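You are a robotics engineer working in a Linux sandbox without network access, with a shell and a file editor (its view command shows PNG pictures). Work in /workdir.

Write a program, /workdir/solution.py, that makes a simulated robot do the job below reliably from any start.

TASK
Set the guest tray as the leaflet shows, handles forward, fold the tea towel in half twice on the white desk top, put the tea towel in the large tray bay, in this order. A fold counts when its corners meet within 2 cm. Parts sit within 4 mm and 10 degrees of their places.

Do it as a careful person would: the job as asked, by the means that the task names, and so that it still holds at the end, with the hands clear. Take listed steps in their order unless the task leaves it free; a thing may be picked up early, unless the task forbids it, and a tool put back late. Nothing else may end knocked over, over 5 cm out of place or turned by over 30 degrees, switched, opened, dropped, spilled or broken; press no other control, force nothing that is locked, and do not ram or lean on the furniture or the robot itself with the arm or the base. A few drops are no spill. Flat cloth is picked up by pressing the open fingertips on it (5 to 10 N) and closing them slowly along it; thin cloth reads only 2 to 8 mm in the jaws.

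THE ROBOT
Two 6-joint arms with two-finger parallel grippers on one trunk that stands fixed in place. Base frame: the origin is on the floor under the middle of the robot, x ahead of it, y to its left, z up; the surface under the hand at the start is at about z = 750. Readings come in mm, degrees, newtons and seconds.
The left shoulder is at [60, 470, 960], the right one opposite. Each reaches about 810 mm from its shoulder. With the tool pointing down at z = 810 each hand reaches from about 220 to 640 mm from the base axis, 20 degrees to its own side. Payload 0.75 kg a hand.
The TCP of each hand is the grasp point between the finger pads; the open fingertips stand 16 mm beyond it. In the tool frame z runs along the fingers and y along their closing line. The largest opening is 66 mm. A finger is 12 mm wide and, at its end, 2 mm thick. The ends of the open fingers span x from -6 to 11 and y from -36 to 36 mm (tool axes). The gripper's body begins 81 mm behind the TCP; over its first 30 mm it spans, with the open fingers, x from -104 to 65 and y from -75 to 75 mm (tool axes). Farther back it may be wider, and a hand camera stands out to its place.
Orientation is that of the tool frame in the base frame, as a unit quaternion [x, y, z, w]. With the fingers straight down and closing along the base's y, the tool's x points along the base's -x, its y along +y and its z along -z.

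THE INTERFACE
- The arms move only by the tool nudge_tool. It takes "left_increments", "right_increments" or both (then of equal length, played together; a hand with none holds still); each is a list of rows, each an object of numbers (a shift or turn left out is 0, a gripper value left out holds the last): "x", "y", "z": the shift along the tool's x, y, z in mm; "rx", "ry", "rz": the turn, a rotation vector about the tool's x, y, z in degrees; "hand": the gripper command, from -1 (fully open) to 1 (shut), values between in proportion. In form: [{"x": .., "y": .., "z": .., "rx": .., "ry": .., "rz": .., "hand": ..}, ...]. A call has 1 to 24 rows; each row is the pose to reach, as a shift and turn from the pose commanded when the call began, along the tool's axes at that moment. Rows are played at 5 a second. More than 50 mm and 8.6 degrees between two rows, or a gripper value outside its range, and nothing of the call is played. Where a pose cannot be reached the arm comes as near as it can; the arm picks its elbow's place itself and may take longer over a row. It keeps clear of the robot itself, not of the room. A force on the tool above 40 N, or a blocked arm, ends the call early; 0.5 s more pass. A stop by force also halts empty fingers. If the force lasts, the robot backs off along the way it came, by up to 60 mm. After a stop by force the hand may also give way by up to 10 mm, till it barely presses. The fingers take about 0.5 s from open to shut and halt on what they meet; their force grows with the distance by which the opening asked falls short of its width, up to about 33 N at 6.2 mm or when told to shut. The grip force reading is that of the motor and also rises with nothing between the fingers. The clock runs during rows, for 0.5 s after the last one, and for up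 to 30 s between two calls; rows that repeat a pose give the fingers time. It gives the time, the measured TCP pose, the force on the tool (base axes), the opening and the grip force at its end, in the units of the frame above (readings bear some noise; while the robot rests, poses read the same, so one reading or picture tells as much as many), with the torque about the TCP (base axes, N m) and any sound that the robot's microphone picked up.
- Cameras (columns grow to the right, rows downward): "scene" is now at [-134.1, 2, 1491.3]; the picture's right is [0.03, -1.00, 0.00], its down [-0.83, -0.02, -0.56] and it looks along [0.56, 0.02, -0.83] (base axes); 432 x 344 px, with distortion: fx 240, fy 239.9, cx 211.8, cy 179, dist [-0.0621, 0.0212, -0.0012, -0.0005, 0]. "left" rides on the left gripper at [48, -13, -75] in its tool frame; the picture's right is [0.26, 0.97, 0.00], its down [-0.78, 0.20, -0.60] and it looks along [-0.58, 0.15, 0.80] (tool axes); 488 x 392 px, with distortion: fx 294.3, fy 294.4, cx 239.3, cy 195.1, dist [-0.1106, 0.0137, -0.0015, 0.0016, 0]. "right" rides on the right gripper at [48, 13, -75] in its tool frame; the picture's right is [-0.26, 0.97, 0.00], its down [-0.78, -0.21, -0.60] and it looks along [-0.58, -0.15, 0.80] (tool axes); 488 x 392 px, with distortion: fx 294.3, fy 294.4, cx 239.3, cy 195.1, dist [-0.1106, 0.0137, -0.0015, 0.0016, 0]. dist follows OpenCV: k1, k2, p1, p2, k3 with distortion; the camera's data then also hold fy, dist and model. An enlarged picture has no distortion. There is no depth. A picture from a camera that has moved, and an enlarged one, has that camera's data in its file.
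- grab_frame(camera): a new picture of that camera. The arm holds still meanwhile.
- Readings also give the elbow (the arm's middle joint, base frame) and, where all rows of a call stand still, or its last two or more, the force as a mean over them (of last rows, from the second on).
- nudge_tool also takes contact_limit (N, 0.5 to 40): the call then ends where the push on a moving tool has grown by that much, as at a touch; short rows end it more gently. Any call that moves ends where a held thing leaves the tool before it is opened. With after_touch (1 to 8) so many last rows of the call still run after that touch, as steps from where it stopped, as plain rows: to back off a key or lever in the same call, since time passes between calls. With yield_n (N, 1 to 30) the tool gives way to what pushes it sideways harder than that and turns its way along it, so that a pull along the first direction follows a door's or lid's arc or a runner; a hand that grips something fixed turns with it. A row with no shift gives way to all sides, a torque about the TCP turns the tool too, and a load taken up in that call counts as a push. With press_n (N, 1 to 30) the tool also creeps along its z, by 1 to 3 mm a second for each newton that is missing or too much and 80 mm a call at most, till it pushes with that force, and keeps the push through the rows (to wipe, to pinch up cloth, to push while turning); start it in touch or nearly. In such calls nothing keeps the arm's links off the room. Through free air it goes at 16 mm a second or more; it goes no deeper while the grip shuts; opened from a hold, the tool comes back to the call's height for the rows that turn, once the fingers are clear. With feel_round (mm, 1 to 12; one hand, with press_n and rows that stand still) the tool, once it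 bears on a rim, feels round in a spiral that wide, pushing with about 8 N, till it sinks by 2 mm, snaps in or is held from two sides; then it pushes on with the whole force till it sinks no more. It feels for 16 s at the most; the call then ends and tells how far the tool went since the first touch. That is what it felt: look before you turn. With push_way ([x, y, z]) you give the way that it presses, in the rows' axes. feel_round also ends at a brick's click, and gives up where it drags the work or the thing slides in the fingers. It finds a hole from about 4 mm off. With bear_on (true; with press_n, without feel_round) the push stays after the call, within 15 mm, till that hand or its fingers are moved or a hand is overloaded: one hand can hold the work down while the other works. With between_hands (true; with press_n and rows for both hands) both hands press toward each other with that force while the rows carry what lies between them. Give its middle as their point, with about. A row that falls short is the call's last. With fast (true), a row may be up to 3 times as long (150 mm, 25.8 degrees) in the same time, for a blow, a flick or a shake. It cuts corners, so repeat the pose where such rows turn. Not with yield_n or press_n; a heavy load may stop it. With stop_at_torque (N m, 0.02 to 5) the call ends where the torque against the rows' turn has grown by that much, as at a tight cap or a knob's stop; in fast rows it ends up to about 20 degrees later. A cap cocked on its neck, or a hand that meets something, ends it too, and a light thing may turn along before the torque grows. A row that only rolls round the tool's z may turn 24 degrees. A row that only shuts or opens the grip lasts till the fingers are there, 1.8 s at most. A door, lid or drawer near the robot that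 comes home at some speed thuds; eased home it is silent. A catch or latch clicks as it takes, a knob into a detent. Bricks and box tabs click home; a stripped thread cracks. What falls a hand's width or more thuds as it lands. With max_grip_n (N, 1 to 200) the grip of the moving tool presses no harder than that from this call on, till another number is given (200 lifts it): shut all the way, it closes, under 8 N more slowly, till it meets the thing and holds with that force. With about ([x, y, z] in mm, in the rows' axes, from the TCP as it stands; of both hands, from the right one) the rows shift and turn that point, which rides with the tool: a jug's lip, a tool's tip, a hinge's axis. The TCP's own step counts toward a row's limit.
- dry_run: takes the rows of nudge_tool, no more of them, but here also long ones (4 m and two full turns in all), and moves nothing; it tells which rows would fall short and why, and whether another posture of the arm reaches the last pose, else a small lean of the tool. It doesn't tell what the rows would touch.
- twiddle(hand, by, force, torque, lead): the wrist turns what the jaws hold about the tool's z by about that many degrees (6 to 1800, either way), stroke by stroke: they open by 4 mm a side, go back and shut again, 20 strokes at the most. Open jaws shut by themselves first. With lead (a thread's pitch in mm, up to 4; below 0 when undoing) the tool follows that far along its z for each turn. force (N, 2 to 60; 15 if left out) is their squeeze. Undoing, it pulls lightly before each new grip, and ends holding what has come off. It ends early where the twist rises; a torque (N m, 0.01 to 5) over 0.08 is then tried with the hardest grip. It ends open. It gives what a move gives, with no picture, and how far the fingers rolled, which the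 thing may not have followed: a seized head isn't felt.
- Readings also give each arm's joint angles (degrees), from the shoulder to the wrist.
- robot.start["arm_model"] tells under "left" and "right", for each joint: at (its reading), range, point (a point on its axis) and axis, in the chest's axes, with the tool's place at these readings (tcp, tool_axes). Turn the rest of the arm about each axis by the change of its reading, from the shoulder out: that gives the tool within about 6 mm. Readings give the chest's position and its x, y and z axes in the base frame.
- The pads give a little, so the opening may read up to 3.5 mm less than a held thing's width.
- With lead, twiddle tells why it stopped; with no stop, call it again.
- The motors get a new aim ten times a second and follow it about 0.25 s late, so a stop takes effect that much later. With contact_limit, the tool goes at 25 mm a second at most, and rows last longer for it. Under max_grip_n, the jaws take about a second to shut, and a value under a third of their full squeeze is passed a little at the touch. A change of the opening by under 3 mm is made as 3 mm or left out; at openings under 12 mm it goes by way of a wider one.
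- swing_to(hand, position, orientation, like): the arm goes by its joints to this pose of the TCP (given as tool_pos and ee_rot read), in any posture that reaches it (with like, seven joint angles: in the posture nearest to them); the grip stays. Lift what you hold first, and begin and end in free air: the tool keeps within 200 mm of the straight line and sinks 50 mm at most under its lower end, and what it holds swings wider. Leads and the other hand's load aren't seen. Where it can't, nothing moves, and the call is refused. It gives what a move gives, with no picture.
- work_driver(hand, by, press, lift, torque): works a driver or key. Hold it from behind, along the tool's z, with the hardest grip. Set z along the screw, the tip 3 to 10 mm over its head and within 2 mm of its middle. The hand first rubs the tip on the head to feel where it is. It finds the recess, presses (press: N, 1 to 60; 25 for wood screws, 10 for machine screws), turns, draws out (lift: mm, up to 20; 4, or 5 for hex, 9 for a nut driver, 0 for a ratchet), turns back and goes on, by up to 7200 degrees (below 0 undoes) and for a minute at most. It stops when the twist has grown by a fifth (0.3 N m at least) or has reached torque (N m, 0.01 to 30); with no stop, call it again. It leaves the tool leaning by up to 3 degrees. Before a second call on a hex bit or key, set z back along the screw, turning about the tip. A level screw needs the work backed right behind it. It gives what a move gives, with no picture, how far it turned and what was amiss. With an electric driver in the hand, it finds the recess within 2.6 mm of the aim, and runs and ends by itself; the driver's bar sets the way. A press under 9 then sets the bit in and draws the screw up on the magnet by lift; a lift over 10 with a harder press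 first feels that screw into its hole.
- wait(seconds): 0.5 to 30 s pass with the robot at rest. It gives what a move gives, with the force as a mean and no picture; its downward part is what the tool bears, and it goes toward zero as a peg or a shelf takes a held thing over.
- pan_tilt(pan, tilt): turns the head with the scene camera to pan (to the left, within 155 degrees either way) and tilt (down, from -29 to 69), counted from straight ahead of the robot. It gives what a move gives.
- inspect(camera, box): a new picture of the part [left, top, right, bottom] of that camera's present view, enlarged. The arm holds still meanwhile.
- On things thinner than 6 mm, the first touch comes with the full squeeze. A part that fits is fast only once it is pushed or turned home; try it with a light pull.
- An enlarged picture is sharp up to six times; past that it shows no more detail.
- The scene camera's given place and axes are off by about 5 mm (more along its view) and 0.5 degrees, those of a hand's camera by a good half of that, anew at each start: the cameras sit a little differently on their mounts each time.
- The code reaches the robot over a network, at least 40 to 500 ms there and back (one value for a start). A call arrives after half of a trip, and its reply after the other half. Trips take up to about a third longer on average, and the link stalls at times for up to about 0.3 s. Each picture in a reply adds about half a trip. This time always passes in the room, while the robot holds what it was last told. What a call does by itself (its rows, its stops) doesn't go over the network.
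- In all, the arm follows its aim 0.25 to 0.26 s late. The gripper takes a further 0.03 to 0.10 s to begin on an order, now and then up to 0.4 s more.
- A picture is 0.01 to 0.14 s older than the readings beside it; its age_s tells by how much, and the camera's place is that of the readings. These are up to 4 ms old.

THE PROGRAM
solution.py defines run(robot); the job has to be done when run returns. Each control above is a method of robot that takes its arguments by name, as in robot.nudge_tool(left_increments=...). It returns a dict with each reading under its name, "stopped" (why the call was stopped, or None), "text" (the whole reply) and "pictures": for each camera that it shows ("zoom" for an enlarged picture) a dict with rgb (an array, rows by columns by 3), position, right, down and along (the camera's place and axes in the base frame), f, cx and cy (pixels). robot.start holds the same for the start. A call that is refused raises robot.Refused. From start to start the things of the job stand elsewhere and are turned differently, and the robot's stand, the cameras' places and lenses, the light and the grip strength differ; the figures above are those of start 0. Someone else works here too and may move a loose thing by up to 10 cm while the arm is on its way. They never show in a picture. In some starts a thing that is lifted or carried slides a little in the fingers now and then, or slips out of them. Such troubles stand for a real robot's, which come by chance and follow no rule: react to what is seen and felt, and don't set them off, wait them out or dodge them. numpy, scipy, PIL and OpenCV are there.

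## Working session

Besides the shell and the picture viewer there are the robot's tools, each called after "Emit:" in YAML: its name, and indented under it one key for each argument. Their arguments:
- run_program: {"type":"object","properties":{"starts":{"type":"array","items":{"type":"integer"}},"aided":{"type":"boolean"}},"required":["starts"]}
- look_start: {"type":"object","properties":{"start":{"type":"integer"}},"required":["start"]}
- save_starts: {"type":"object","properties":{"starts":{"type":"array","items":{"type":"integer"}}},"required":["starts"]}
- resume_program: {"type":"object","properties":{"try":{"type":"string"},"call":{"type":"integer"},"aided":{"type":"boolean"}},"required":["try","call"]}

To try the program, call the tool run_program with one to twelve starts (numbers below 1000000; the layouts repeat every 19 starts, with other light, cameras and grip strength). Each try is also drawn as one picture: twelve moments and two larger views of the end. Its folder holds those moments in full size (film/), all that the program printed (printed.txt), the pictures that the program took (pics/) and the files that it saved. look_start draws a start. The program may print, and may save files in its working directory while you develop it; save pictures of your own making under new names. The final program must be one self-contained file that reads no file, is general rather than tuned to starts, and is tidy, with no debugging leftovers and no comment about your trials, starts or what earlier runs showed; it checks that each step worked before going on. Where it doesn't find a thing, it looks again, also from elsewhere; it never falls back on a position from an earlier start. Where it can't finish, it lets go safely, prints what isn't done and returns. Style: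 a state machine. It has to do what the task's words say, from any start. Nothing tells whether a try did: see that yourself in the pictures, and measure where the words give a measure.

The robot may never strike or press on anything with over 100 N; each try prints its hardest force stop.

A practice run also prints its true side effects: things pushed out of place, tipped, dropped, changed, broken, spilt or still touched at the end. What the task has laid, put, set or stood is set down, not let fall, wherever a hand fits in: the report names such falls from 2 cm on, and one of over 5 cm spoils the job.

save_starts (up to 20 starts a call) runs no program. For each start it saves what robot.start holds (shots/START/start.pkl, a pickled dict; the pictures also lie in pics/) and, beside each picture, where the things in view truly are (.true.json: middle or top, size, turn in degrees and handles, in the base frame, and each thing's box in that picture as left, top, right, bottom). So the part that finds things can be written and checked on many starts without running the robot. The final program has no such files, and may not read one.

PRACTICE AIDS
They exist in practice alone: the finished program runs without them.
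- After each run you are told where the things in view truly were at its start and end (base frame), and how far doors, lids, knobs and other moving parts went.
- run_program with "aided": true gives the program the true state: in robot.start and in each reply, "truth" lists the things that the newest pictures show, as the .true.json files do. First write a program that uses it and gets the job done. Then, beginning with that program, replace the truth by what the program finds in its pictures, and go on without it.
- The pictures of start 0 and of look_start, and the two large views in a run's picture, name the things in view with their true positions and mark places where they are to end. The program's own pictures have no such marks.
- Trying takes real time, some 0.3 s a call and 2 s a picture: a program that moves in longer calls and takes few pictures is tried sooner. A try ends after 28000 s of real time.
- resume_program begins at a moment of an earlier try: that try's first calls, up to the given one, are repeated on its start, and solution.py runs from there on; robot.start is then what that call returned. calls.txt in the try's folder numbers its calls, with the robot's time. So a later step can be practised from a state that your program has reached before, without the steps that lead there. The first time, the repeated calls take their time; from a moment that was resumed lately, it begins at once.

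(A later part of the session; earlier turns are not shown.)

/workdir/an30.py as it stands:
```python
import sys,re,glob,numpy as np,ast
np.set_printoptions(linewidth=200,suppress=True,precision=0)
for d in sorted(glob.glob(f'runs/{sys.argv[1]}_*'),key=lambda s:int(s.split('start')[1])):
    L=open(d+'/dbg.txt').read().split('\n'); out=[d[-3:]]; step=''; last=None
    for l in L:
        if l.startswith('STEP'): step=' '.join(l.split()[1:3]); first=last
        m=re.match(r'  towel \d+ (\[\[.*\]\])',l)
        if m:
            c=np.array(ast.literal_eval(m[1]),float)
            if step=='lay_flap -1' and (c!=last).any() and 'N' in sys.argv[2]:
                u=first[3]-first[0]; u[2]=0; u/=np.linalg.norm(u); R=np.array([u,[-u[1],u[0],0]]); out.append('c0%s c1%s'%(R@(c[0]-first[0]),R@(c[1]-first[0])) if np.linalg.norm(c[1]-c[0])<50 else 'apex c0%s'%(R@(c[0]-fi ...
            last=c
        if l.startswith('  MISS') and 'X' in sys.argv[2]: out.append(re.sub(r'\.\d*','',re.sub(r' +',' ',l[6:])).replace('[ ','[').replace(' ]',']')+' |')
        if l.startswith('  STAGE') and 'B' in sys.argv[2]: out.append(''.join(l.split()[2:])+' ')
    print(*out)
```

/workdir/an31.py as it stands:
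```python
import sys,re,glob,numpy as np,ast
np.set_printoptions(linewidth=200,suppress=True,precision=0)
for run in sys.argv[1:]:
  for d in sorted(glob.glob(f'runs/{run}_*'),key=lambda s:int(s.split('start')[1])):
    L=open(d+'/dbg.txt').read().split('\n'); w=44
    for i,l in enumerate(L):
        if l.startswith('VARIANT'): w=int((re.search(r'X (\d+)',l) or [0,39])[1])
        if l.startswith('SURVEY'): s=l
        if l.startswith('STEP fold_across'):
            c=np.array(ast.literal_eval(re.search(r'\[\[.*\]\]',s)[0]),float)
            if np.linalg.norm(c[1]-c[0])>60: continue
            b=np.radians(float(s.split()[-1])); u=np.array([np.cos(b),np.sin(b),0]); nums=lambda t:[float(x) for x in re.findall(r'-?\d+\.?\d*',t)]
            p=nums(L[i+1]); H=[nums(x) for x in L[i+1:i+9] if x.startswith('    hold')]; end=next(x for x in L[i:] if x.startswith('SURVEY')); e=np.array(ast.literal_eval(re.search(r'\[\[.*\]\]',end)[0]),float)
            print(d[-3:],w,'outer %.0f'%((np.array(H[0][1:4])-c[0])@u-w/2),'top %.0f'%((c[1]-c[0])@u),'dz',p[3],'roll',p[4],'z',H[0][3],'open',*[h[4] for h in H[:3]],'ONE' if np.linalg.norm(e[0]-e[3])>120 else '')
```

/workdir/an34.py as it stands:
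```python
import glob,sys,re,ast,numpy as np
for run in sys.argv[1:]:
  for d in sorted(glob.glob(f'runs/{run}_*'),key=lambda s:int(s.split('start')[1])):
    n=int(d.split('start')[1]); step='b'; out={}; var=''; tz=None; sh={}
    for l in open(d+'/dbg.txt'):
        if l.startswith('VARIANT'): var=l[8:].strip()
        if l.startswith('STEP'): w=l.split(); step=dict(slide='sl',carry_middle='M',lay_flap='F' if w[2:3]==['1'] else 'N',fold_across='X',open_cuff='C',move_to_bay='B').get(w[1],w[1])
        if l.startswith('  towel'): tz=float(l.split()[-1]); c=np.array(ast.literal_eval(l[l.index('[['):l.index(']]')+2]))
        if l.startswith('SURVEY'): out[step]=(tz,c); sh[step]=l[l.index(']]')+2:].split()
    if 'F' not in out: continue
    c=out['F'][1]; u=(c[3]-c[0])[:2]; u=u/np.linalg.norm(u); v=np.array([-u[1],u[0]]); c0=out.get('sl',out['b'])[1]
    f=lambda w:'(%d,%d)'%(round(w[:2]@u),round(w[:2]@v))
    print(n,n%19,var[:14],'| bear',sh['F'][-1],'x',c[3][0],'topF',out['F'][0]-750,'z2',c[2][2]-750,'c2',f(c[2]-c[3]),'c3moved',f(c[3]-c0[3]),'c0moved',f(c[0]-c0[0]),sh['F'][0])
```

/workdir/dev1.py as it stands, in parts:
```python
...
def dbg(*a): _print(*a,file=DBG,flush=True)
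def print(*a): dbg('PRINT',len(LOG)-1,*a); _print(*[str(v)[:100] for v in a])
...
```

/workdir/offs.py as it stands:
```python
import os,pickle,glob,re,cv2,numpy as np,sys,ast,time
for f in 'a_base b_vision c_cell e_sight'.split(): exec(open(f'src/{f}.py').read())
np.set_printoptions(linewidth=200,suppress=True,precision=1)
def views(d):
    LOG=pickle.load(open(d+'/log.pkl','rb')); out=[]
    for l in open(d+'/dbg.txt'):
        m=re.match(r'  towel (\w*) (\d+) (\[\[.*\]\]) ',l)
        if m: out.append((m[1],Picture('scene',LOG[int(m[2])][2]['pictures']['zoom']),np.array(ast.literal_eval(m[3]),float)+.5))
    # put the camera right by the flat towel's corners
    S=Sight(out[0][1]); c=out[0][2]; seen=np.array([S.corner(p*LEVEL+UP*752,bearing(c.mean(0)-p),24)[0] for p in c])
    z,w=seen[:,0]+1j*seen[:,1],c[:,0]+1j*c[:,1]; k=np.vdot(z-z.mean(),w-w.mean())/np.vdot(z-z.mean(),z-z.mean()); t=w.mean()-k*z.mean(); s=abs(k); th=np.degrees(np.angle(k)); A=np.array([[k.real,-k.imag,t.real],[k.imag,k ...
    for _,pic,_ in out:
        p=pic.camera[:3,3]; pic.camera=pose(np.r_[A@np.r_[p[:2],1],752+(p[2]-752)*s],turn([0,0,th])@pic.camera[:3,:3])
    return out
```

```bash
cd /workdir; python3 cmp4.py 035; python3 an31.py 035; python3 an30.py 035 X; python3 an34.py 035; S=1.5 python3 sv2.py 035 F,X,B
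```

```text
418/0 118 B 44 | sl 407x299/1.00 M/2.1 -198,-192 N/1.8 (9,-6) F/1.6 (12,-4)(-1,9) X/5.8 (-4,10)(-3,4)(-5,12)=12/18 B/3.9 (-11,23)(3,14)(-4,16)=25/28
419/1 135 B 30 | M/2.0 -200,-191 N/1.6 (6,-8) F/2.0 (13,-2)(-7,-8) X/2.3 !did_not_get_both_plies (6,-4)(-12,7) X/6.6 (-16,2)(5,3)(-8,16)=21/37 cuff (-1,10)(4,4)(-8,15)=17/18 cuff (-1,10)(4,4)(-8,15)=17/18 cuff (-1,10)(4,4)(-8,15)=17/18 B/6.6 (-18,17)(-6,7)(-12,18)=24/26
420/2 150 B 44 | M/2.2 -197,-176 N/1.9 (16,1) F/2.2 (17,3)(-2,-22) X/2.2 !did_not_get_both_plies (14,3)(-1,-20) X/2.6 !did_not_get_both_plies (13,2)(-2,-19) X/6.7 (13,-14)(9,-11)(4,-13)=19/21 B/4.8 (13,-9)(8,-7)(2,-10)=15/18
421/3 118 B 30 | M/2.0 -209,-188 N/2.0 (4,-17) F/2.3 (15,-10)(-3,-3) X/3.5 (2,9)(-3,-1)(0,1)=10/17 B/6.2 (-17,19)(-12,1)(-4,3)=25/28
422/4 135 B 44 | M/1.9 -202,-192 N/1.9 (7,-11) F/1.6 (15,-4)(1,9) X/3.4 (-16,-2)(7,1)(-4,18)=23/38 cuff (-3,3)(6,3)(-4,18)=18/31 cuff (0,3)(6,3)(-4,18)=18/30 cuff (3,4)(6,3)(-4,18)=18/25 B/3.7 (-2,11)(5,11)(-9,21)=22/22
424/6 150 B 30 | M/1.8 -202,-203 N/1.8 (-2,-15) F/1.8 (16,-6)(3,-10) X/4.5 (7,-5)(1,-10)(5,-5)=10/13 B/3.0 (-7,2)(-11,-8)(-5,-3)=13/14
425/7 118 B 44 | M/2.1 -209,-187 N/1.8 (5,-10) F/1.8 (12,-4)(2,1) X/3.1 (-37,-10)(-18,-11)(2,1)=40/49 cuff (-25,-9)(8,-6)(2,1)=33/49 cuff (-5,-8)(8,-6)(2,1)=13/37 cuff (11,-6)(8,-6)(2,1)=12/21 B/8.6 (3,1)(2,-5)(0,2)=7/9
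428/10 135 B 30 | M/2.0 -204,-188 N/1.8 (7,-7) F/1.8 (11,-3)(3,0) X/3.5 (-27,-6)(2,-2)(-3,13)=31/46 cuff (1,4)(2,-2)(-4,14)=17/17 B/8.8 !slip (-7,12)(2,-3)(-3,14)=17/20 B/4.2 (-23,17)(-7,3)(-11,18)=28/30
429/11 150 B 44 | M/2.3 -205,-188 N/2.0 (11,-7) F/2.0 (19,-3)(-1,-9) X/1.7 !did_not_get_both_plies (13,-4)(-3,-9) X/6.4 (-21,-14)(1,-12)(-5,-6)=24/40 cuff (2,-7)(3,-9)(0,-3)=9/17 cuff (2,-7)(3,-9)(0,-3)=9/17 cuff (2,-7)(3,-9)(0,-3)=9/17 B/6.1 (-9,1)(-6,-9)(-6,-1)=10/18
430/12 118 B 30 | M/2.2 -200,-188 N/1.8 (7,-7) F/1.9 (12,-3)(4,-3) X/3.8 (1,-5)(3,-10)(-1,3)=13/13 B/7.3 (-18,9)(-6,-5)(-8,9)=20/23
432/14 135 B 44 | M/1.9 -206,-188 N/1.9 (6,-10) F/1.7 (12,-7)(5,-4) X/3.4 (9,-5)(7,-5)(0,5)=13/22 B/3.4 (-8,7)(-8,3)(-19,13)=23/23
433/15 150 B 30 | M/2.0 -200,-188 N/2.0 (5,-8) F/1.6 (15,-1)(2,2) X/7.2 (7,7)(1,6)(2,8)=10/12 B/7.4 (-4,13)(-4,7)(-1,11)=13/15
418 39 outer -5 top 12 dz 0.1 roll 1.3 z 752.6 open 5.8 3.2 3.2 
419 39 outer 4 top 13 dz -0.3 roll 1.7 z 752.5 open 2.3 ONE
419 39 outer 4 top 6 dz -0.2 roll 1.9 z 752.1 open 6.6 2.7 2.7 
420 39 outer 3 top 17 dz 0.6 roll 1.6 z 753.5 open 2.2 ONE
420 39 outer 2 top 14 dz 0.6 roll 1.3 z 753.2 open 2.6 ONE
420 39 outer 4 top 13 dz 0.5 roll 1.2 z 753.3 open 6.7 3.3 3.3 
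421 39 outer 9 top 14 dz -1.3 roll 1.7 z 752.1 open 3.5 3.1 3.1 
422 39 outer -3 top 14 dz -0.5 roll 1.6 z 752.4 open 3.4 3.1 3.1 
424 39 outer 5 top 16 dz -1.6 roll 1.9 z 752.0 open 4.5 3.3 3.3 
425 39 outer -0 top 12 dz -0.9 roll 1.4 z 751.9 open 3.1 2.9 2.9 
428 39 outer -3 top 11 dz -1.3 roll 1.2 z 751.3 open 3.5 3.5 3.5 
429 39 outer 1 top 19 dz 0.1 roll 1.5 z 752.5 open 1.7 ONE
429 39 outer 5 top 13 dz -0.2 roll 1.4 z 752.7 open 6.4 2.9 2.9 
430 39 outer 1 top 12 dz 0.1 roll 1.8 z 752.8 open 3.8 3.8 3.8 
432 39 outer -7 top 12 dz -1.6 roll 1.6 z 750.6 open 3.4 3.1 3.1 
433 39 outer -3 top 15 dz 0.2 roll 1.1 z 752.8 open 7.2 3.6 3.6 
418  [-3 1] drag -3 c3 [12 -10] |
419  [-9 -0] drag 0 c3 [2 -16] |  [-7 -2] drag -2 c3 [-0 -16] |
420  [-3 -1] drag 4 c3 [3 -7] |
421  [3 1] drag -6 c3 [-3 -19] |
422  [-0 -4] drag -2 c3 [9 -23] |
424  [2 -2] drag 2 c3 [-0 2] |
425  [1 -5] drag -1 c3 [-0 -8] |
428  [-8 2] drag 3 c3 [7 -9] |
429  [-8 0] drag 2 c3 [-0 -4] |
430  [-1 1] drag -3 c3 [5 -3] |
432  [0 -9] drag 2 c3 [7 -5] |  [0 0] drag 1 c3 [7 -5] |
433  [5 1] drag -3 c3 [6 -18] |
418 0 118 B 44 | bear 19 x 677 topF 23.0 z2 7 c2 (-1,9) c3moved (8,-20) c0moved (9,5) 421x149/0.97
419 1 135 B 30 | bear -5 x 734 topF 23.0 z2 11 c2 (-7,-8) c3moved (8,-15) c0moved (7,4) 426x147/0.96
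420 2 150 B 44 | bear -6 x 731 topF 35.0 z2 16 c2 (-2,-22) c3moved (8,-26) c0moved (4,4) 433x146/0.92
421 3 118 B 30 | bear -12 x 742 topF 20.0 z2 13 c2 (-3,-3) c3moved (13,-12) c0moved (10,13) 424x148/0.97
422 4 135 B 44 | bear -13 x 738 topF 24.0 z2 8 c2 (1,9) c3moved (11,-23) c0moved (10,10) 416x151/0.96
424 6 150 B 30 | bear -9 x 712 topF 27.0 z2 18 c2 (3,-10) c3moved (2,-11) c0moved (2,-2) 430x145/0.90
425 7 118 B 44 | bear -18 x 745 topF 18.0 z2 2 c2 (2,1) c3moved (15,-12) c0moved (12,5) 417x149/0.98
428 10 135 B 30 | bear 0 x 723 topF 22.0 z2 3 c2 (3,0) c3moved (9,-15) c0moved (8,12) 416x149/0.98
429 11 150 B 44 | bear 6 x 715 topF 14.0 z2 13 c2 (-1,-9) c3moved (7,-7) c0moved (6,10) 425x148/0.97
430 12 118 B 30 | bear 13 x 694 topF 24.0 z2 7 c2 (4,-3) c3moved (6,-10) c0moved (6,7) 423x146/0.97
432 14 135 B 44 | bear -16 x 713 topF 22.0 z2 4 c2 (5,-4) c3moved (2,-19) c0moved (4,14) 416x147/0.97
433 15 150 B 30 | bear 6 x 740 topF 16.0 z2 7 c2 (2,2) c3moved (10,-18) c0moved (8,7) 424x148/0.97
```

View /workdir/v/a.png

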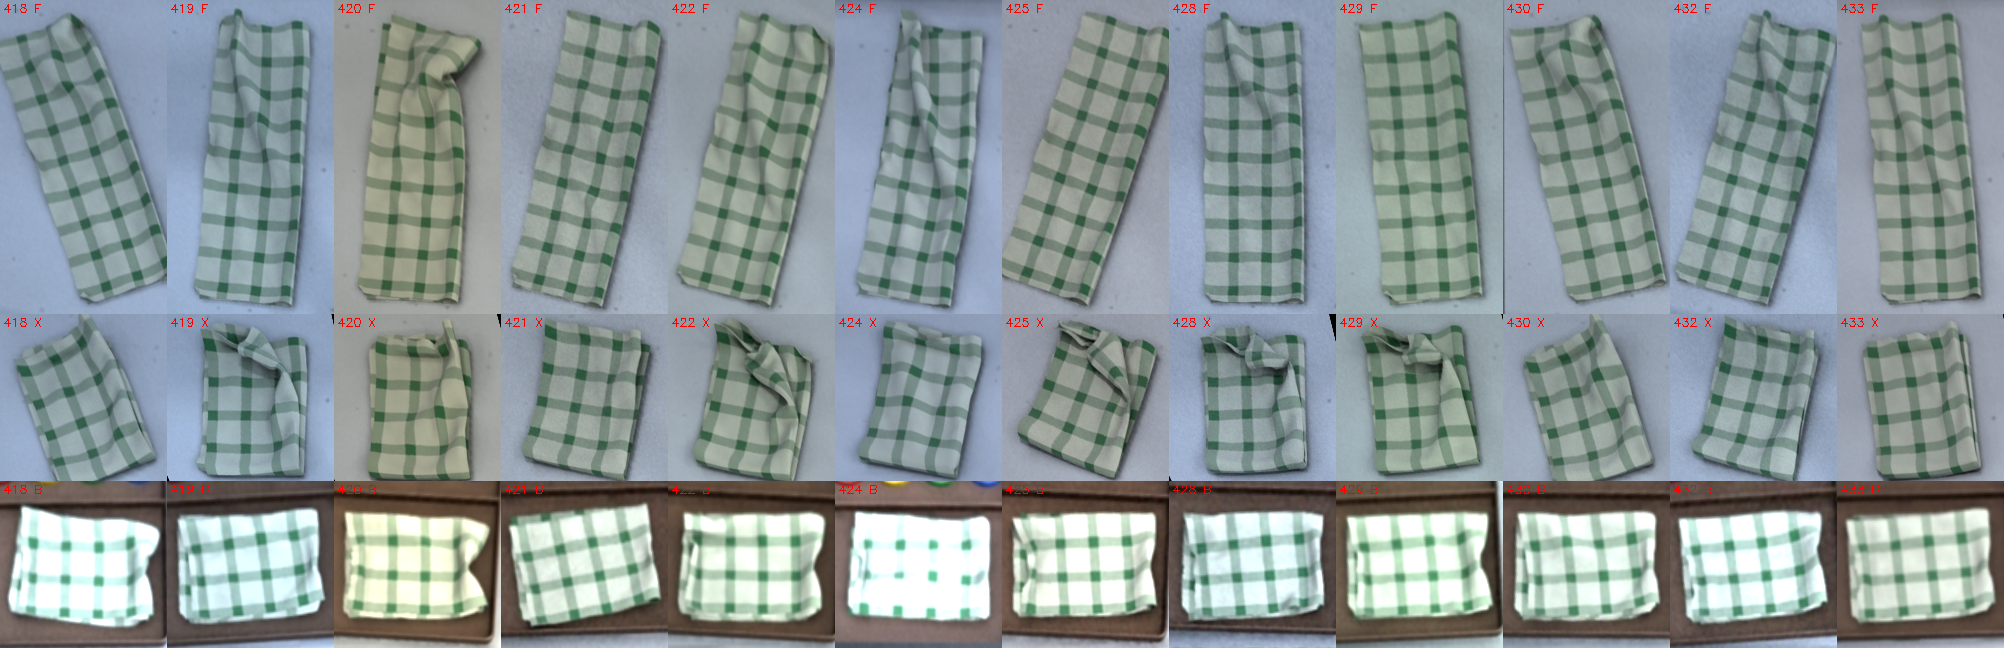

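```bash
cd /workdir && cat > an35.py <<'E'
import glob,sys,re,ast,numpy as np
for run in sys.argv[1:]:
  for d in sorted(glob.glob(f'runs/{run}_*'),key=lambda s:int(s.split('start')[1])):
    n=int(d.split('start')[1]); step='b'; out={}; var=''; holds={}
    for l in open(d+'/dbg.txt'):
        if l.startswith('VARIANT'): var=l[8:].strip()
        if l.startswith('STEP'): w=l.split(); step=dict(slide='sl',carry_middle='M',lay_flap='F' if w[2:3]==['1'] else 'N',fold_across='X',open_cuff='C',move_to_bay='B').get(w[1],w[1])
        if l.startswith('  towel'): tz=float(l.split()[-1]); c=np.array(ast.literal_eval(l[l.index('[['):l.index(']]')+2]))
        if l.startswith('    hold'): holds.setdefault(step,[]).append(np.array(l[l.index('[')+1:l.index(']')].split(),float))
        if l.startswith('SURVEY'): out[step]=(tz,c)
    if 'F' not in out: continue
    c0=out.get('sl',out['b'])[1]; u=(c0[3]-c0[0])[:2]; u=u/np.linalg.norm(u); v=np.array([-u[1],u[0]])
    f=lambda w:'(%d,%d)'%(round(w[:2]@u),round(w[:2]@v))
    M,N,F=(out[k][1] for k in 'MNF')
    print(n,var[:4],'top',int(out['F'][0]-750),'| c3',f(M[3]-c0[3]),f(N[3]-M[3]),f(F[3]-N[3]),'c0',f(M[0]-c0[0]),f(N[0]-M[0]),f(F[0]-N[0]),'| flap',f(N[2]-N[3]),'grip',f(holds['F'][0]-N[2]),'end',f(holds['F'][-1]-F[3]),'c2',f(F[2]-F[3]))
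E
python3 an35.py 034 035; S=1.1 python3 sv2.py 035 M,N,F 419 420 424 429 433 422
```

```text
399 0 A  top 32 | c3 (1,-12) (0,0) (8,-3) c0 (-1,-5) (2,10) (10,4) | flap (-171,-185) grip (9,18) end (-8,-6) c2 (2,-10)
400 18 A top 25 | c3 (2,-12) (0,0) (4,-1) c0 (-1,-6) (1,8) (7,3) | flap (-170,-189) grip (9,9) end (-6,-20) c2 (-1,-9)
401 34 A top 24 | c3 (3,-13) (-1,-1) (5,-4) c0 (0,-9) (1,12) (6,4) | flap (-167,-189) grip (5,11) end (-15,-17) c2 (4,-6)
402 0 A  top 15 | c3 (2,-14) (-1,-1) (2,-1) c0 (-1,-4) (1,14) (5,3) | flap (-166,-188) grip (15,11) end (2,-18) c2 (2,-5)
405 18 A top 31 | c3 (1,-10) (0,-2) (9,0) c0 (0,-7) (0,13) (9,1) | flap (-170,-186) grip (10,15) end (-11,-16) c2 (-1,-12)
406 34 A top 17 | c3 (3,-17) (-1,0) (7,1) c0 (0,-6) (1,12) (7,2) | flap (-167,-183) grip (10,22) end (-10,-10) c2 (3,-8)
407 0 A  top 27 | c3 (1,-11) (-1,-1) (6,-3) c0 (0,-10) (0,13) (6,3) | flap (-165,-194) grip (12,14) end (-8,-11) c2 (4,-2)
408 18 A top 13 | c3 (2,-12) (-1,-1) (7,1) c0 (0,-11) (1,15) (7,1) | flap (-165,-194) grip (9,12) end (-10,-19) c2 (3,-6)
411 34 A top 25 | c3 (2,-11) (0,-1) (4,-3) c0 (0,-7) (1,11) (6,3) | flap (-165,-190) grip (7,8) end (-9,-16) c2 (4,-3)
413 0 A  top 15 | c3 (2,-12) (0,0) (1,-1) c0 (0,-3) (0,8) (4,3) | flap (-171,-189) grip (9,13) end (-8,-17) c2 (7,-8)
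414 18 A top 15 | c3 (3,-17) (0,-1) (10,-13) c0 (0,-6) (0,11) (14,7) | flap (-175,-180) grip (9,9) end (-15,0) c2 (-11,8)
417 34 A top 16 | c3 (2,-15) (0,-1) (3,1) c0 (-1,-4) (1,12) (6,2) | flap (-175,-183) grip (10,7) end (-7,-26) c2 (2,-7)
418 118  top 23 | c3 (1,-16) (0,-1) (6,-4) c0 (0,-10) (2,10) (7,5) | flap (-167,-188) grip (8,8) end (-14,-5) c2 (-1,9)
419 135  top 23 | c3 (2,-14) (0,0) (5,-2) c0 (0,-7) (1,8) (6,2) | flap (-168,-189) grip (14,8) end (-6,-17) c2 (-8,-7)
420 150  top 35 | c3 (2,-36) (-1,-1) (5,11) c0 (0,-6) (0,7) (4,3) | flap (-212,-163) grip (10,16) end (-14,-22) c2 (-3,-22)
421 118  top 20 | c3 (2,-14) (-1,-1) (11,2) c0 (1,-3) (1,13) (10,2) | flap (-170,-180) grip (19,22) end (-5,0) c2 (-4,-3)
422 135  top 24 | c3 (4,-14) (-1,-1) (7,-9) c0 (0,-5) (1,10) (9,4) | flap (-172,-187) grip (3,17) end (-14,3) c2 (1,9)
424 150  top 27 | c3 (0,-9) (0,0) (1,-2) c0 (-3,-13) (3,10) (3,0) | flap (-162,-204) grip (9,8) end (-4,-21) c2 (2,-10)
425 118  top 18 | c3 (3,-16) (0,-1) (11,4) c0 (0,-7) (0,9) (12,2) | flap (-167,-182) grip (10,11) end (-14,-14) c2 (2,1)
428 135  top 22 | c3 (2,-12) (-1,-1) (7,-3) c0 (0,-5) (0,12) (9,4) | flap (-165,-183) grip (6,9) end (-13,-11) c2 (3,0)
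429 150  top 14 | c3 (2,-9) (0,0) (5,2) c0 (-1,-3) (2,11) (6,2) | flap (-165,-185) grip (12,15) end (-10,-16) c2 (-1,-9)
430 118  top 24 | c3 (1,-10) (0,-1) (4,1) c0 (0,-4) (0,8) (6,3) | flap (-169,-186) grip (16,12) end (-3,-10) c2 (4,-3)
432 135  top 22 | c3 (2,-13) (-1,-1) (-1,-5) c0 (-1,-4) (1,15) (6,3) | flap (-169,-182) grip (3,17) end (-13,-4) c2 (5,-4)
433 150  top 16 | c3 (3,-15) (0,0) (6,-4) c0 (-1,-6) (2,11) (7,2) | flap (-167,-185) grip (9,18) end (-10,-5) c2 (2,2)
```

View /workdir/v/a.png

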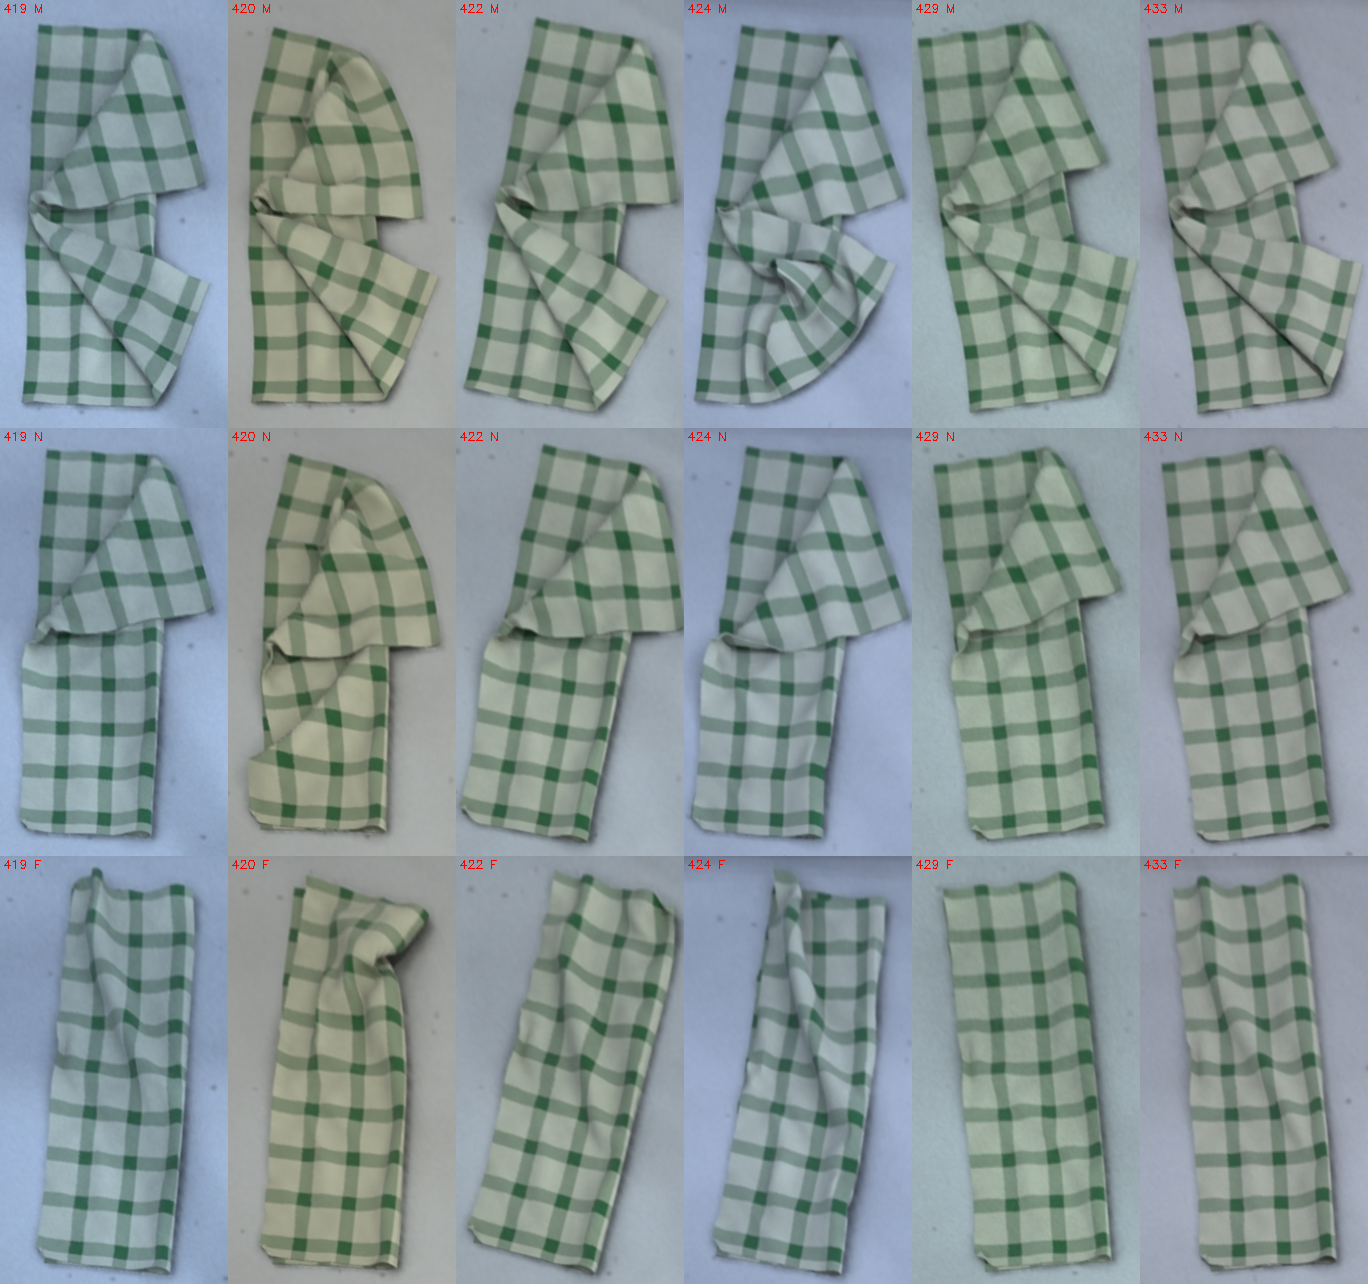

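```bash
cd /workdir && grep -h VARIANT runs/030_*/dbg.txt | tr '\n' ';'; grep -h VARIANT runs/029_*/dbg.txt | tr '\n' ';'; S=1.6 python3 sv2.py 030 M,F,N
```

```text
VARIANT 0 150 N 0 0 1 X 44 B 0 36;VARIANT 20 150 N 0 30 1 X 44 B 0 36;VARIANT 40 150 N -45 0 0 X 36 B 0 36;VARIANT 0 130 N 45 0 0 X 36 B 1 36;VARIANT 20 130 N 0 0 1 X 44 B 1 36;VARIANT 40 130 N 0 30 1 X 44 B 1 36;VARIANT 0 150 N -45 0 0 X 36 B 0 52;VARIANT 20 150 N 45 0 0 X 36 B 0 52;VARIANT 40 150 N 0 0 1 X 44 B 0 52;VARIANT 0 130 N 0 30 1 X 44 B 1 52;VARIANT 20 130 N -45 0 0 X 36 B 1 52;VARIANT 40 130 N 45 0 0 X 36 B 1 52;
```

View /workdir/v/a.png

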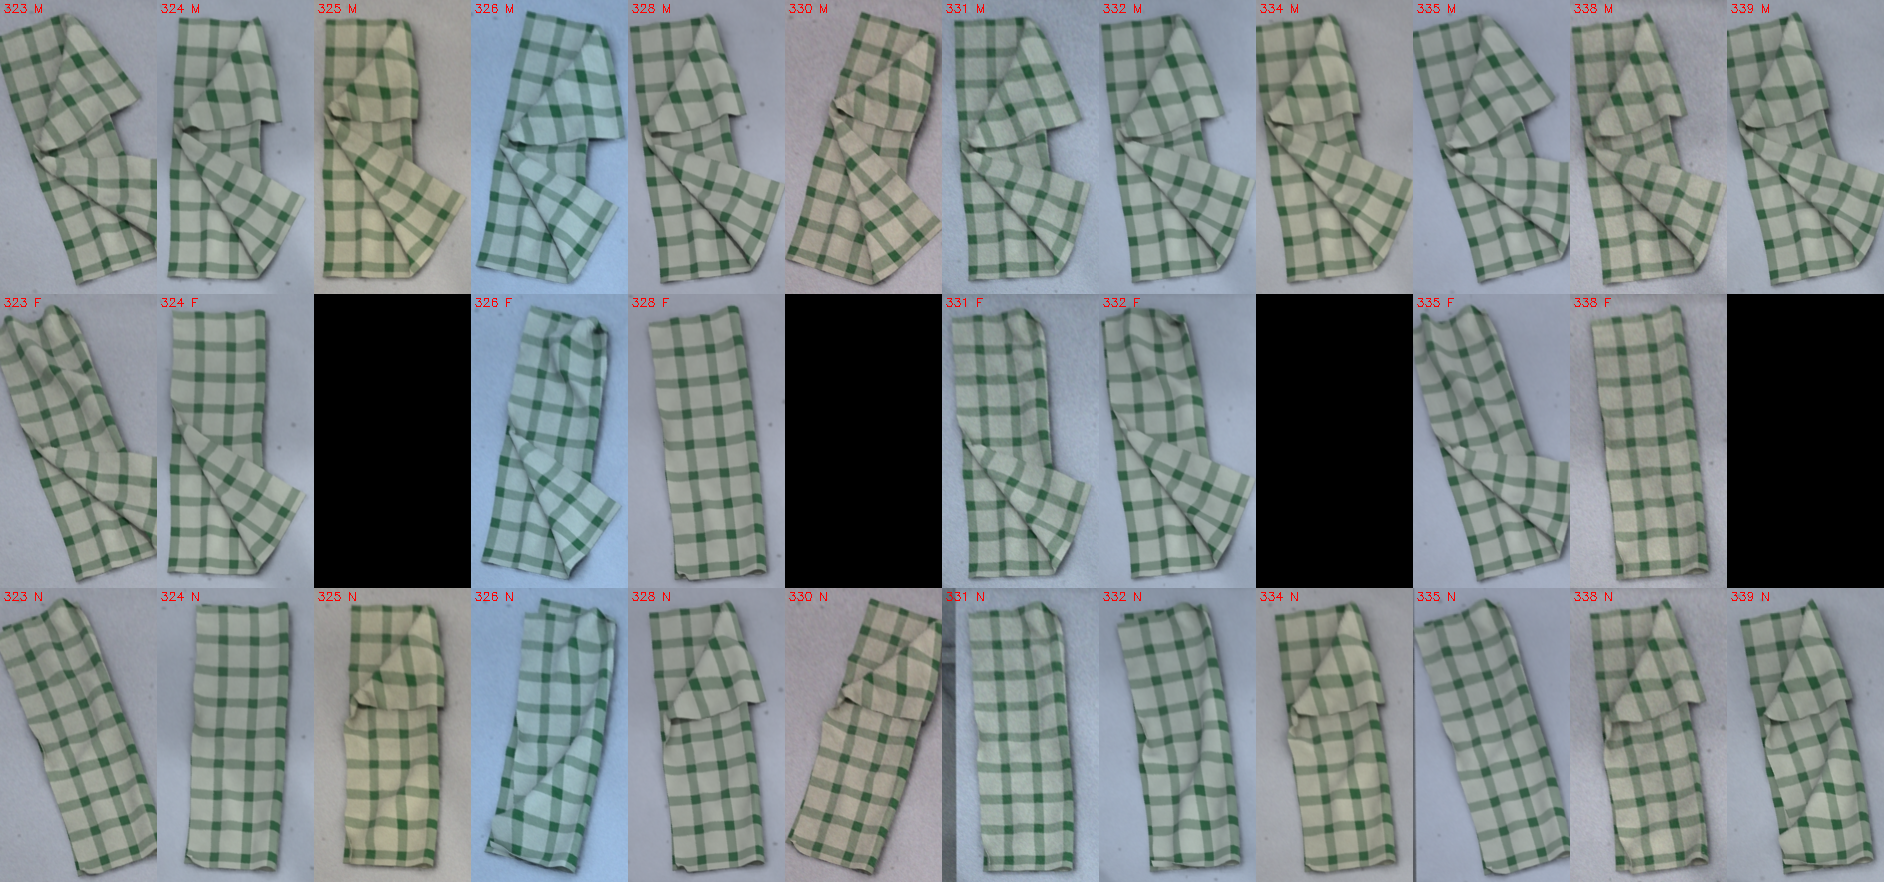

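```bash
cd /workdir && grep -h VARIANT runs/031_*/dbg.txt | tr '\n' ';'; python3 cmp4.py 031 | cut -c1-125; python3 cmp4.py 032 | cut -c1-125;  S=1.7 python3 sv2.py 031 M,N,F
```

```text
VARIANT 12 -16 N -3 X 36;VARIANT 18 -16 N 5 X 36;VARIANT 12 -16 N 13 X 30;VARIANT 18 -16 N -3 X 30;VARIANT 12 -16 N 5 X 36;VARIANT 18 -16 N 13 X 36;VARIANT 12 -10 N -3 X 30;VARIANT 18 -10 N 5 X 30;VARIANT 12 -10 N 13 X 36;VARIANT 18 -10 N -3 X 36;VARIANT 12 -10 N 5 X 30;VARIANT 18 -10 N 13 X 30;342/0 12 -16 N -3 X 36 | sl 408x299/1.00 M/2.0 -206,-182 N/1.7 (5,-13) F/1.7 (7,-12)(-3,3) X/7.9 (190,-4)(-8,10) fit.70,.79 c
343/1 18 -16 N 5 X 36 | M/1.9 -214,-163 N/2.3 (5,-14) F !_fingers_hold_no_cloth (5,-14)(-162,-175) F/1.9 (7,-11)(-13,3) X/3.4
345/3 12 -16 N 13 X 30 | M/2.3 -215,-183 N/2.1 (12,-18) F !_fingers_hold_no_cloth (12,-18)(-170,-191) F/2.1 (18,-13)(-5,-4) X
347/5 18 -16 N -3 X 30 | M/2.4 -217,-173 N/2.1 (6,-13) F/1.7 (8,-10)(0,0) X/2.1 (-187,14)(-29,-9)(-5,5)=187/187 fit.69,.77 cu
348/6 12 -16 N 5 X 36 | M/2.0 -208,-180 N/2.0 (9,-14) F/1.7 !_towel_is_out_of_reach (9,-14)(-164,-181) F/2.0 !_towel_is_out_o
349/7 18 -16 N 13 X 36 | M/2.1 -219,-139 N/1.9 (7,-14) X/3.8 (-9,4)(-3,-9)(-162,-135)=211/211 fit.78,.72 cuff (-9,4)(-3,-9)(-
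350/8 12 -10 N -3 X 30 | sl 410x301/1.00 M/2.1 -201,-172 N/1.8 (7,-12) F/1.6 (12,-9)(-3,5) X/3.8 (-6,11)(0,-2)(-4,9)=13/19 fi
351/9 18 -10 N 5 X 30 | sl 411x299/1.00 M/1.8 -208,-172 N/1.8 (5,-11) F/1.6 (11,-8)(0,1) X/7.1 (206,-7)(-8,11) fit.68,.75 cuf
354/12 12 -10 N 13 X 36 | M/2.1 -199,-172 N/1.6 (2,-9) F/1.6 (5,-6)(1,11) X/3.0 (-2,9)(4,2)(-4,13)=13/18 fit.89,.88 B/5.2 (-8
356/14 18 -10 N -3 X 36 | M/2.2 -208,-165 N/2.2 (4,-19) F/1.9 (9,-13)(-14,2) X/3.2 (-3,10)(1,0)(-9,11)=14/21 fit.87,.88 B/6.5
357/15 12 -10 N 5 X 30 | M/1.9 -208,-171 N/1.9 (-1,-12) F !_fingers_hold_no_cloth (-1,-12)(-162,-175) F/1.9 (6,-7)(-4,15) X/3
360/18 18 -10 N 13 X 30 | M/2.0 -213,-166 N/2.0 (5,-9) F/2.0 (6,-8)(-4,9) X/2.0 (-195,30)(-1,3)(-13,20)=197/197 !the_towel_is
361/0 4 N -4 B 110 | sl 409x300/1.00 M/2.2 -200,-187 N/2.5 (7,-12) F/1.8 (19,-6)(6,-13) X/7.8 (45,-2)(33,-6)(7,-12)=45/45 fit
362/1 10 N -4 B 160 | M/2.0 -208,-184 N/1.8 (6,-11) F/2.0 (9,-9)(-11,4) X/3.4 (0,12)(-3,8)(-6,11)=13/17 fit.89,.89 B/4.3 (-11
364/3 4 N 4 B 230 | M/2.4 -207,-192 N/2.2 (2,-13) F/1.7 (15,-5)(3,-15) X/3.2 !did_not_get_both_plies (0,-30)(-8,14) X/3.1 (-2
366/5 10 N 4 B 110 | M/2.2 -212,-183 N/2.4 (7,-6) F/2.4 (10,-4)(-6,-11) X/3.8 (8,-9)(12,-10)(0,-1)=15/22 fit.87,.86 B/4.3 (-1
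367/6 4 N -4 B 160 | M/2.0 -203,-184 N/2.4 (0,-13) F/1.7 !_towel_is_out_of_reach (0,-13)(-166,-183) F/1.7 !_towel_is_out_of_r
368/7 10 N -4 B 230 | M/2.3 -211,-174 N/1.7 (2,-18) F/2.0 (13,-11)(3,-10) X/3.3 (9,6)(2,-6)(3,-11)=17/18 fit.89,.79 cuff (9,6
369/8 4 N 4 B 110 | sl 409x300/1.00 M/2.2 -204,-191 N/1.9 (11,-12) F/2.2 (20,-6)(2,-13) X/3.1 (16,-7)(5,-10)(6,-12)=17/21 fit
370/9 10 N 4 B 160 | sl 411x301/1.00 M/2.3 -208,-178 N/2.0 (7,-10) F !_fingers_hold_no_cloth (7,-10)(-151,-177) F/2.0 (17,-3)
373/12 4 N -4 B 230 | M/2.2 -205,-190 N/1.4 (3,-11) F/1.8 (13,-5)(-2,-12) X/3.5 (14,-4)(9,-8)(3,-10)=15/20 fit.88,.89 B/4.6 (
375/14 10 N -4 B 110 | M/2.5 -209,-178 N/2.5 (5,-14) F/1.8 (13,-8)(2,-1) X/4.2 (2,0)(2,-9)(0,0)=9/16 fit.90,.90 B/6.2 (-4,3)(
376/15 4 N 4 B 160 | M/2.0 -202,-187 N/1.7 (7,-9) F/2.0 (18,-1)(-2,-12) X/3.1 (11,-24)(-1,-21)(-2,-9)=26/28 fit.91,.87 B/6.5 
379/18 10 N 4 B 230 | M/2.3 -211,-179 N/2.0 (8,-10) F/2.0 (16,-4)(7,-9) X/2.0 !did_not_get_both_plies (9,-4)(3,-6) X/3.5 (10,
```

View /workdir/v/a.png

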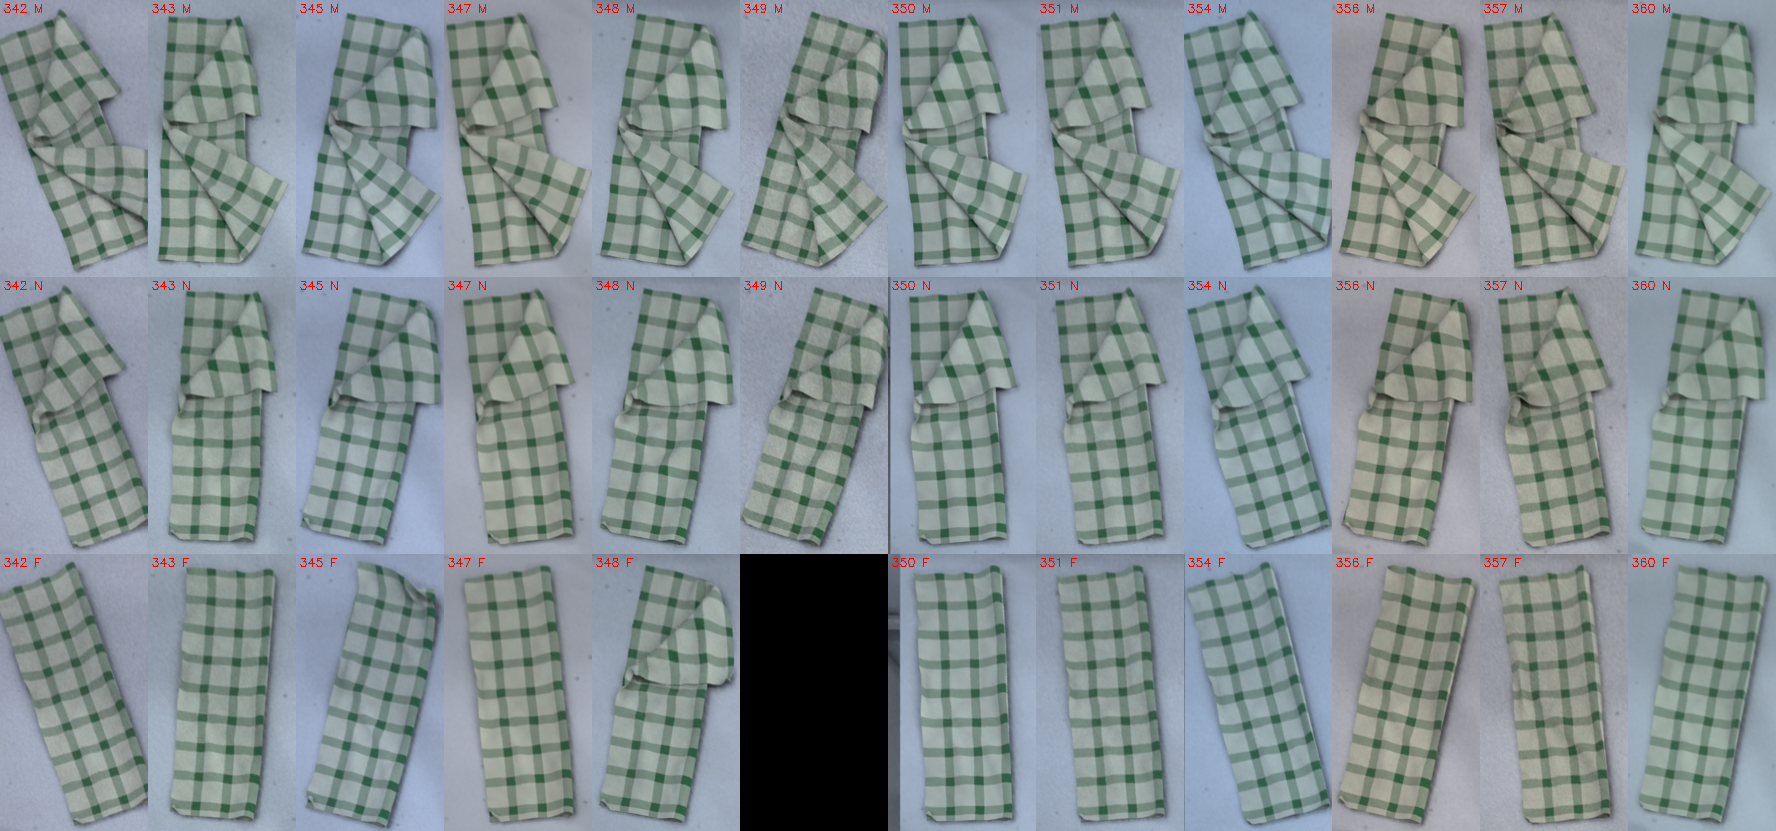

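```bash
cd /workdir && cat sv4.py; python3 sv4.py 035; python3 -c "
import cv2; print(cv2.imread('v/a.png').shape)"
```

```text
# sv4.py RUN [starts]: last top_miss picture and the survey after the second fold, true corners marked
exec(open('offs.py').read())
cols=[]; run=sys.argv[1]; S=float(os.environ.get('S',1.)); H=260
for d in sorted(glob.glob(f'runs/{run}_*'),key=lambda s:int(s.split('start')[1])):
    n=d.split('start')[1]
    if sys.argv[2:] and n not in sys.argv[2:]: continue
    LOG=pickle.load(open(d+'/log.pkl','rb')); SEEN={i:(cam,c) for i,cam,c in pickle.load(open(d+'/seen.pkl','rb'))}; ims=[]; a=b=None; step=''
    for l in open(d+'/dbg.txt'):
        if l.startswith('STEP'): step=l.split()[1]
        if l.startswith('  towel'): last=int(l.split()[1])
        if l.startswith('  MISS'): a=last
        if l.startswith('SURVEY') and step=='fold_across': b=last; bear=float(l.split()[-1])
    if a is None: continue
    m=SEEN[b][1][3]-80*heading(bear)-70*heading(bear+90)
    for i in (a,b):
        pic=Picture('scene',LOG[i][2]['pictures']['zoom']); pic.camera,c=SEEN[i]
        s,t=np.meshgrid(np.arange(H/2,-H/2,-S),np.arange(110,-110,-S),indexing='ij'); pts=m+s[...,None]*heading(bear)+t[...,None]*heading(bear+90); pts[...,2]=758
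        rgb=sample(pic.rgb,pic.pixels(pts)); im=np.clip(rgb*150/np.median(rgb),0,255).astype(np.uint8)[:,:,::-1].copy(); cv2.putText(im,n,(3,12),0,.4,(0,0,255),1)
        for j,p in enumerate(c):
            o=pic.camera[:3,3]; p=o+(p-o)*(758-o[2])/(p[2]-o[2]); q=(int((110-(p-m)@heading(bear+90))/S),int((H/2-(p-m)@heading(bear))/S)); cv2.circle(im,q,2,[(0,0,255),(255,0,0),(0,160,255),(255,0,255)][j],-1)
        ims.append(im)
    cols.append(np.vstack(ims))
cv2.imwrite('v/a.png',np.hstack(cols))
(520, 2640, 3)
```

```bash
cd /workdir && S=.75 python3 sv4.py 035 421 424 430 422 425 428
```

```text
(no output)
```

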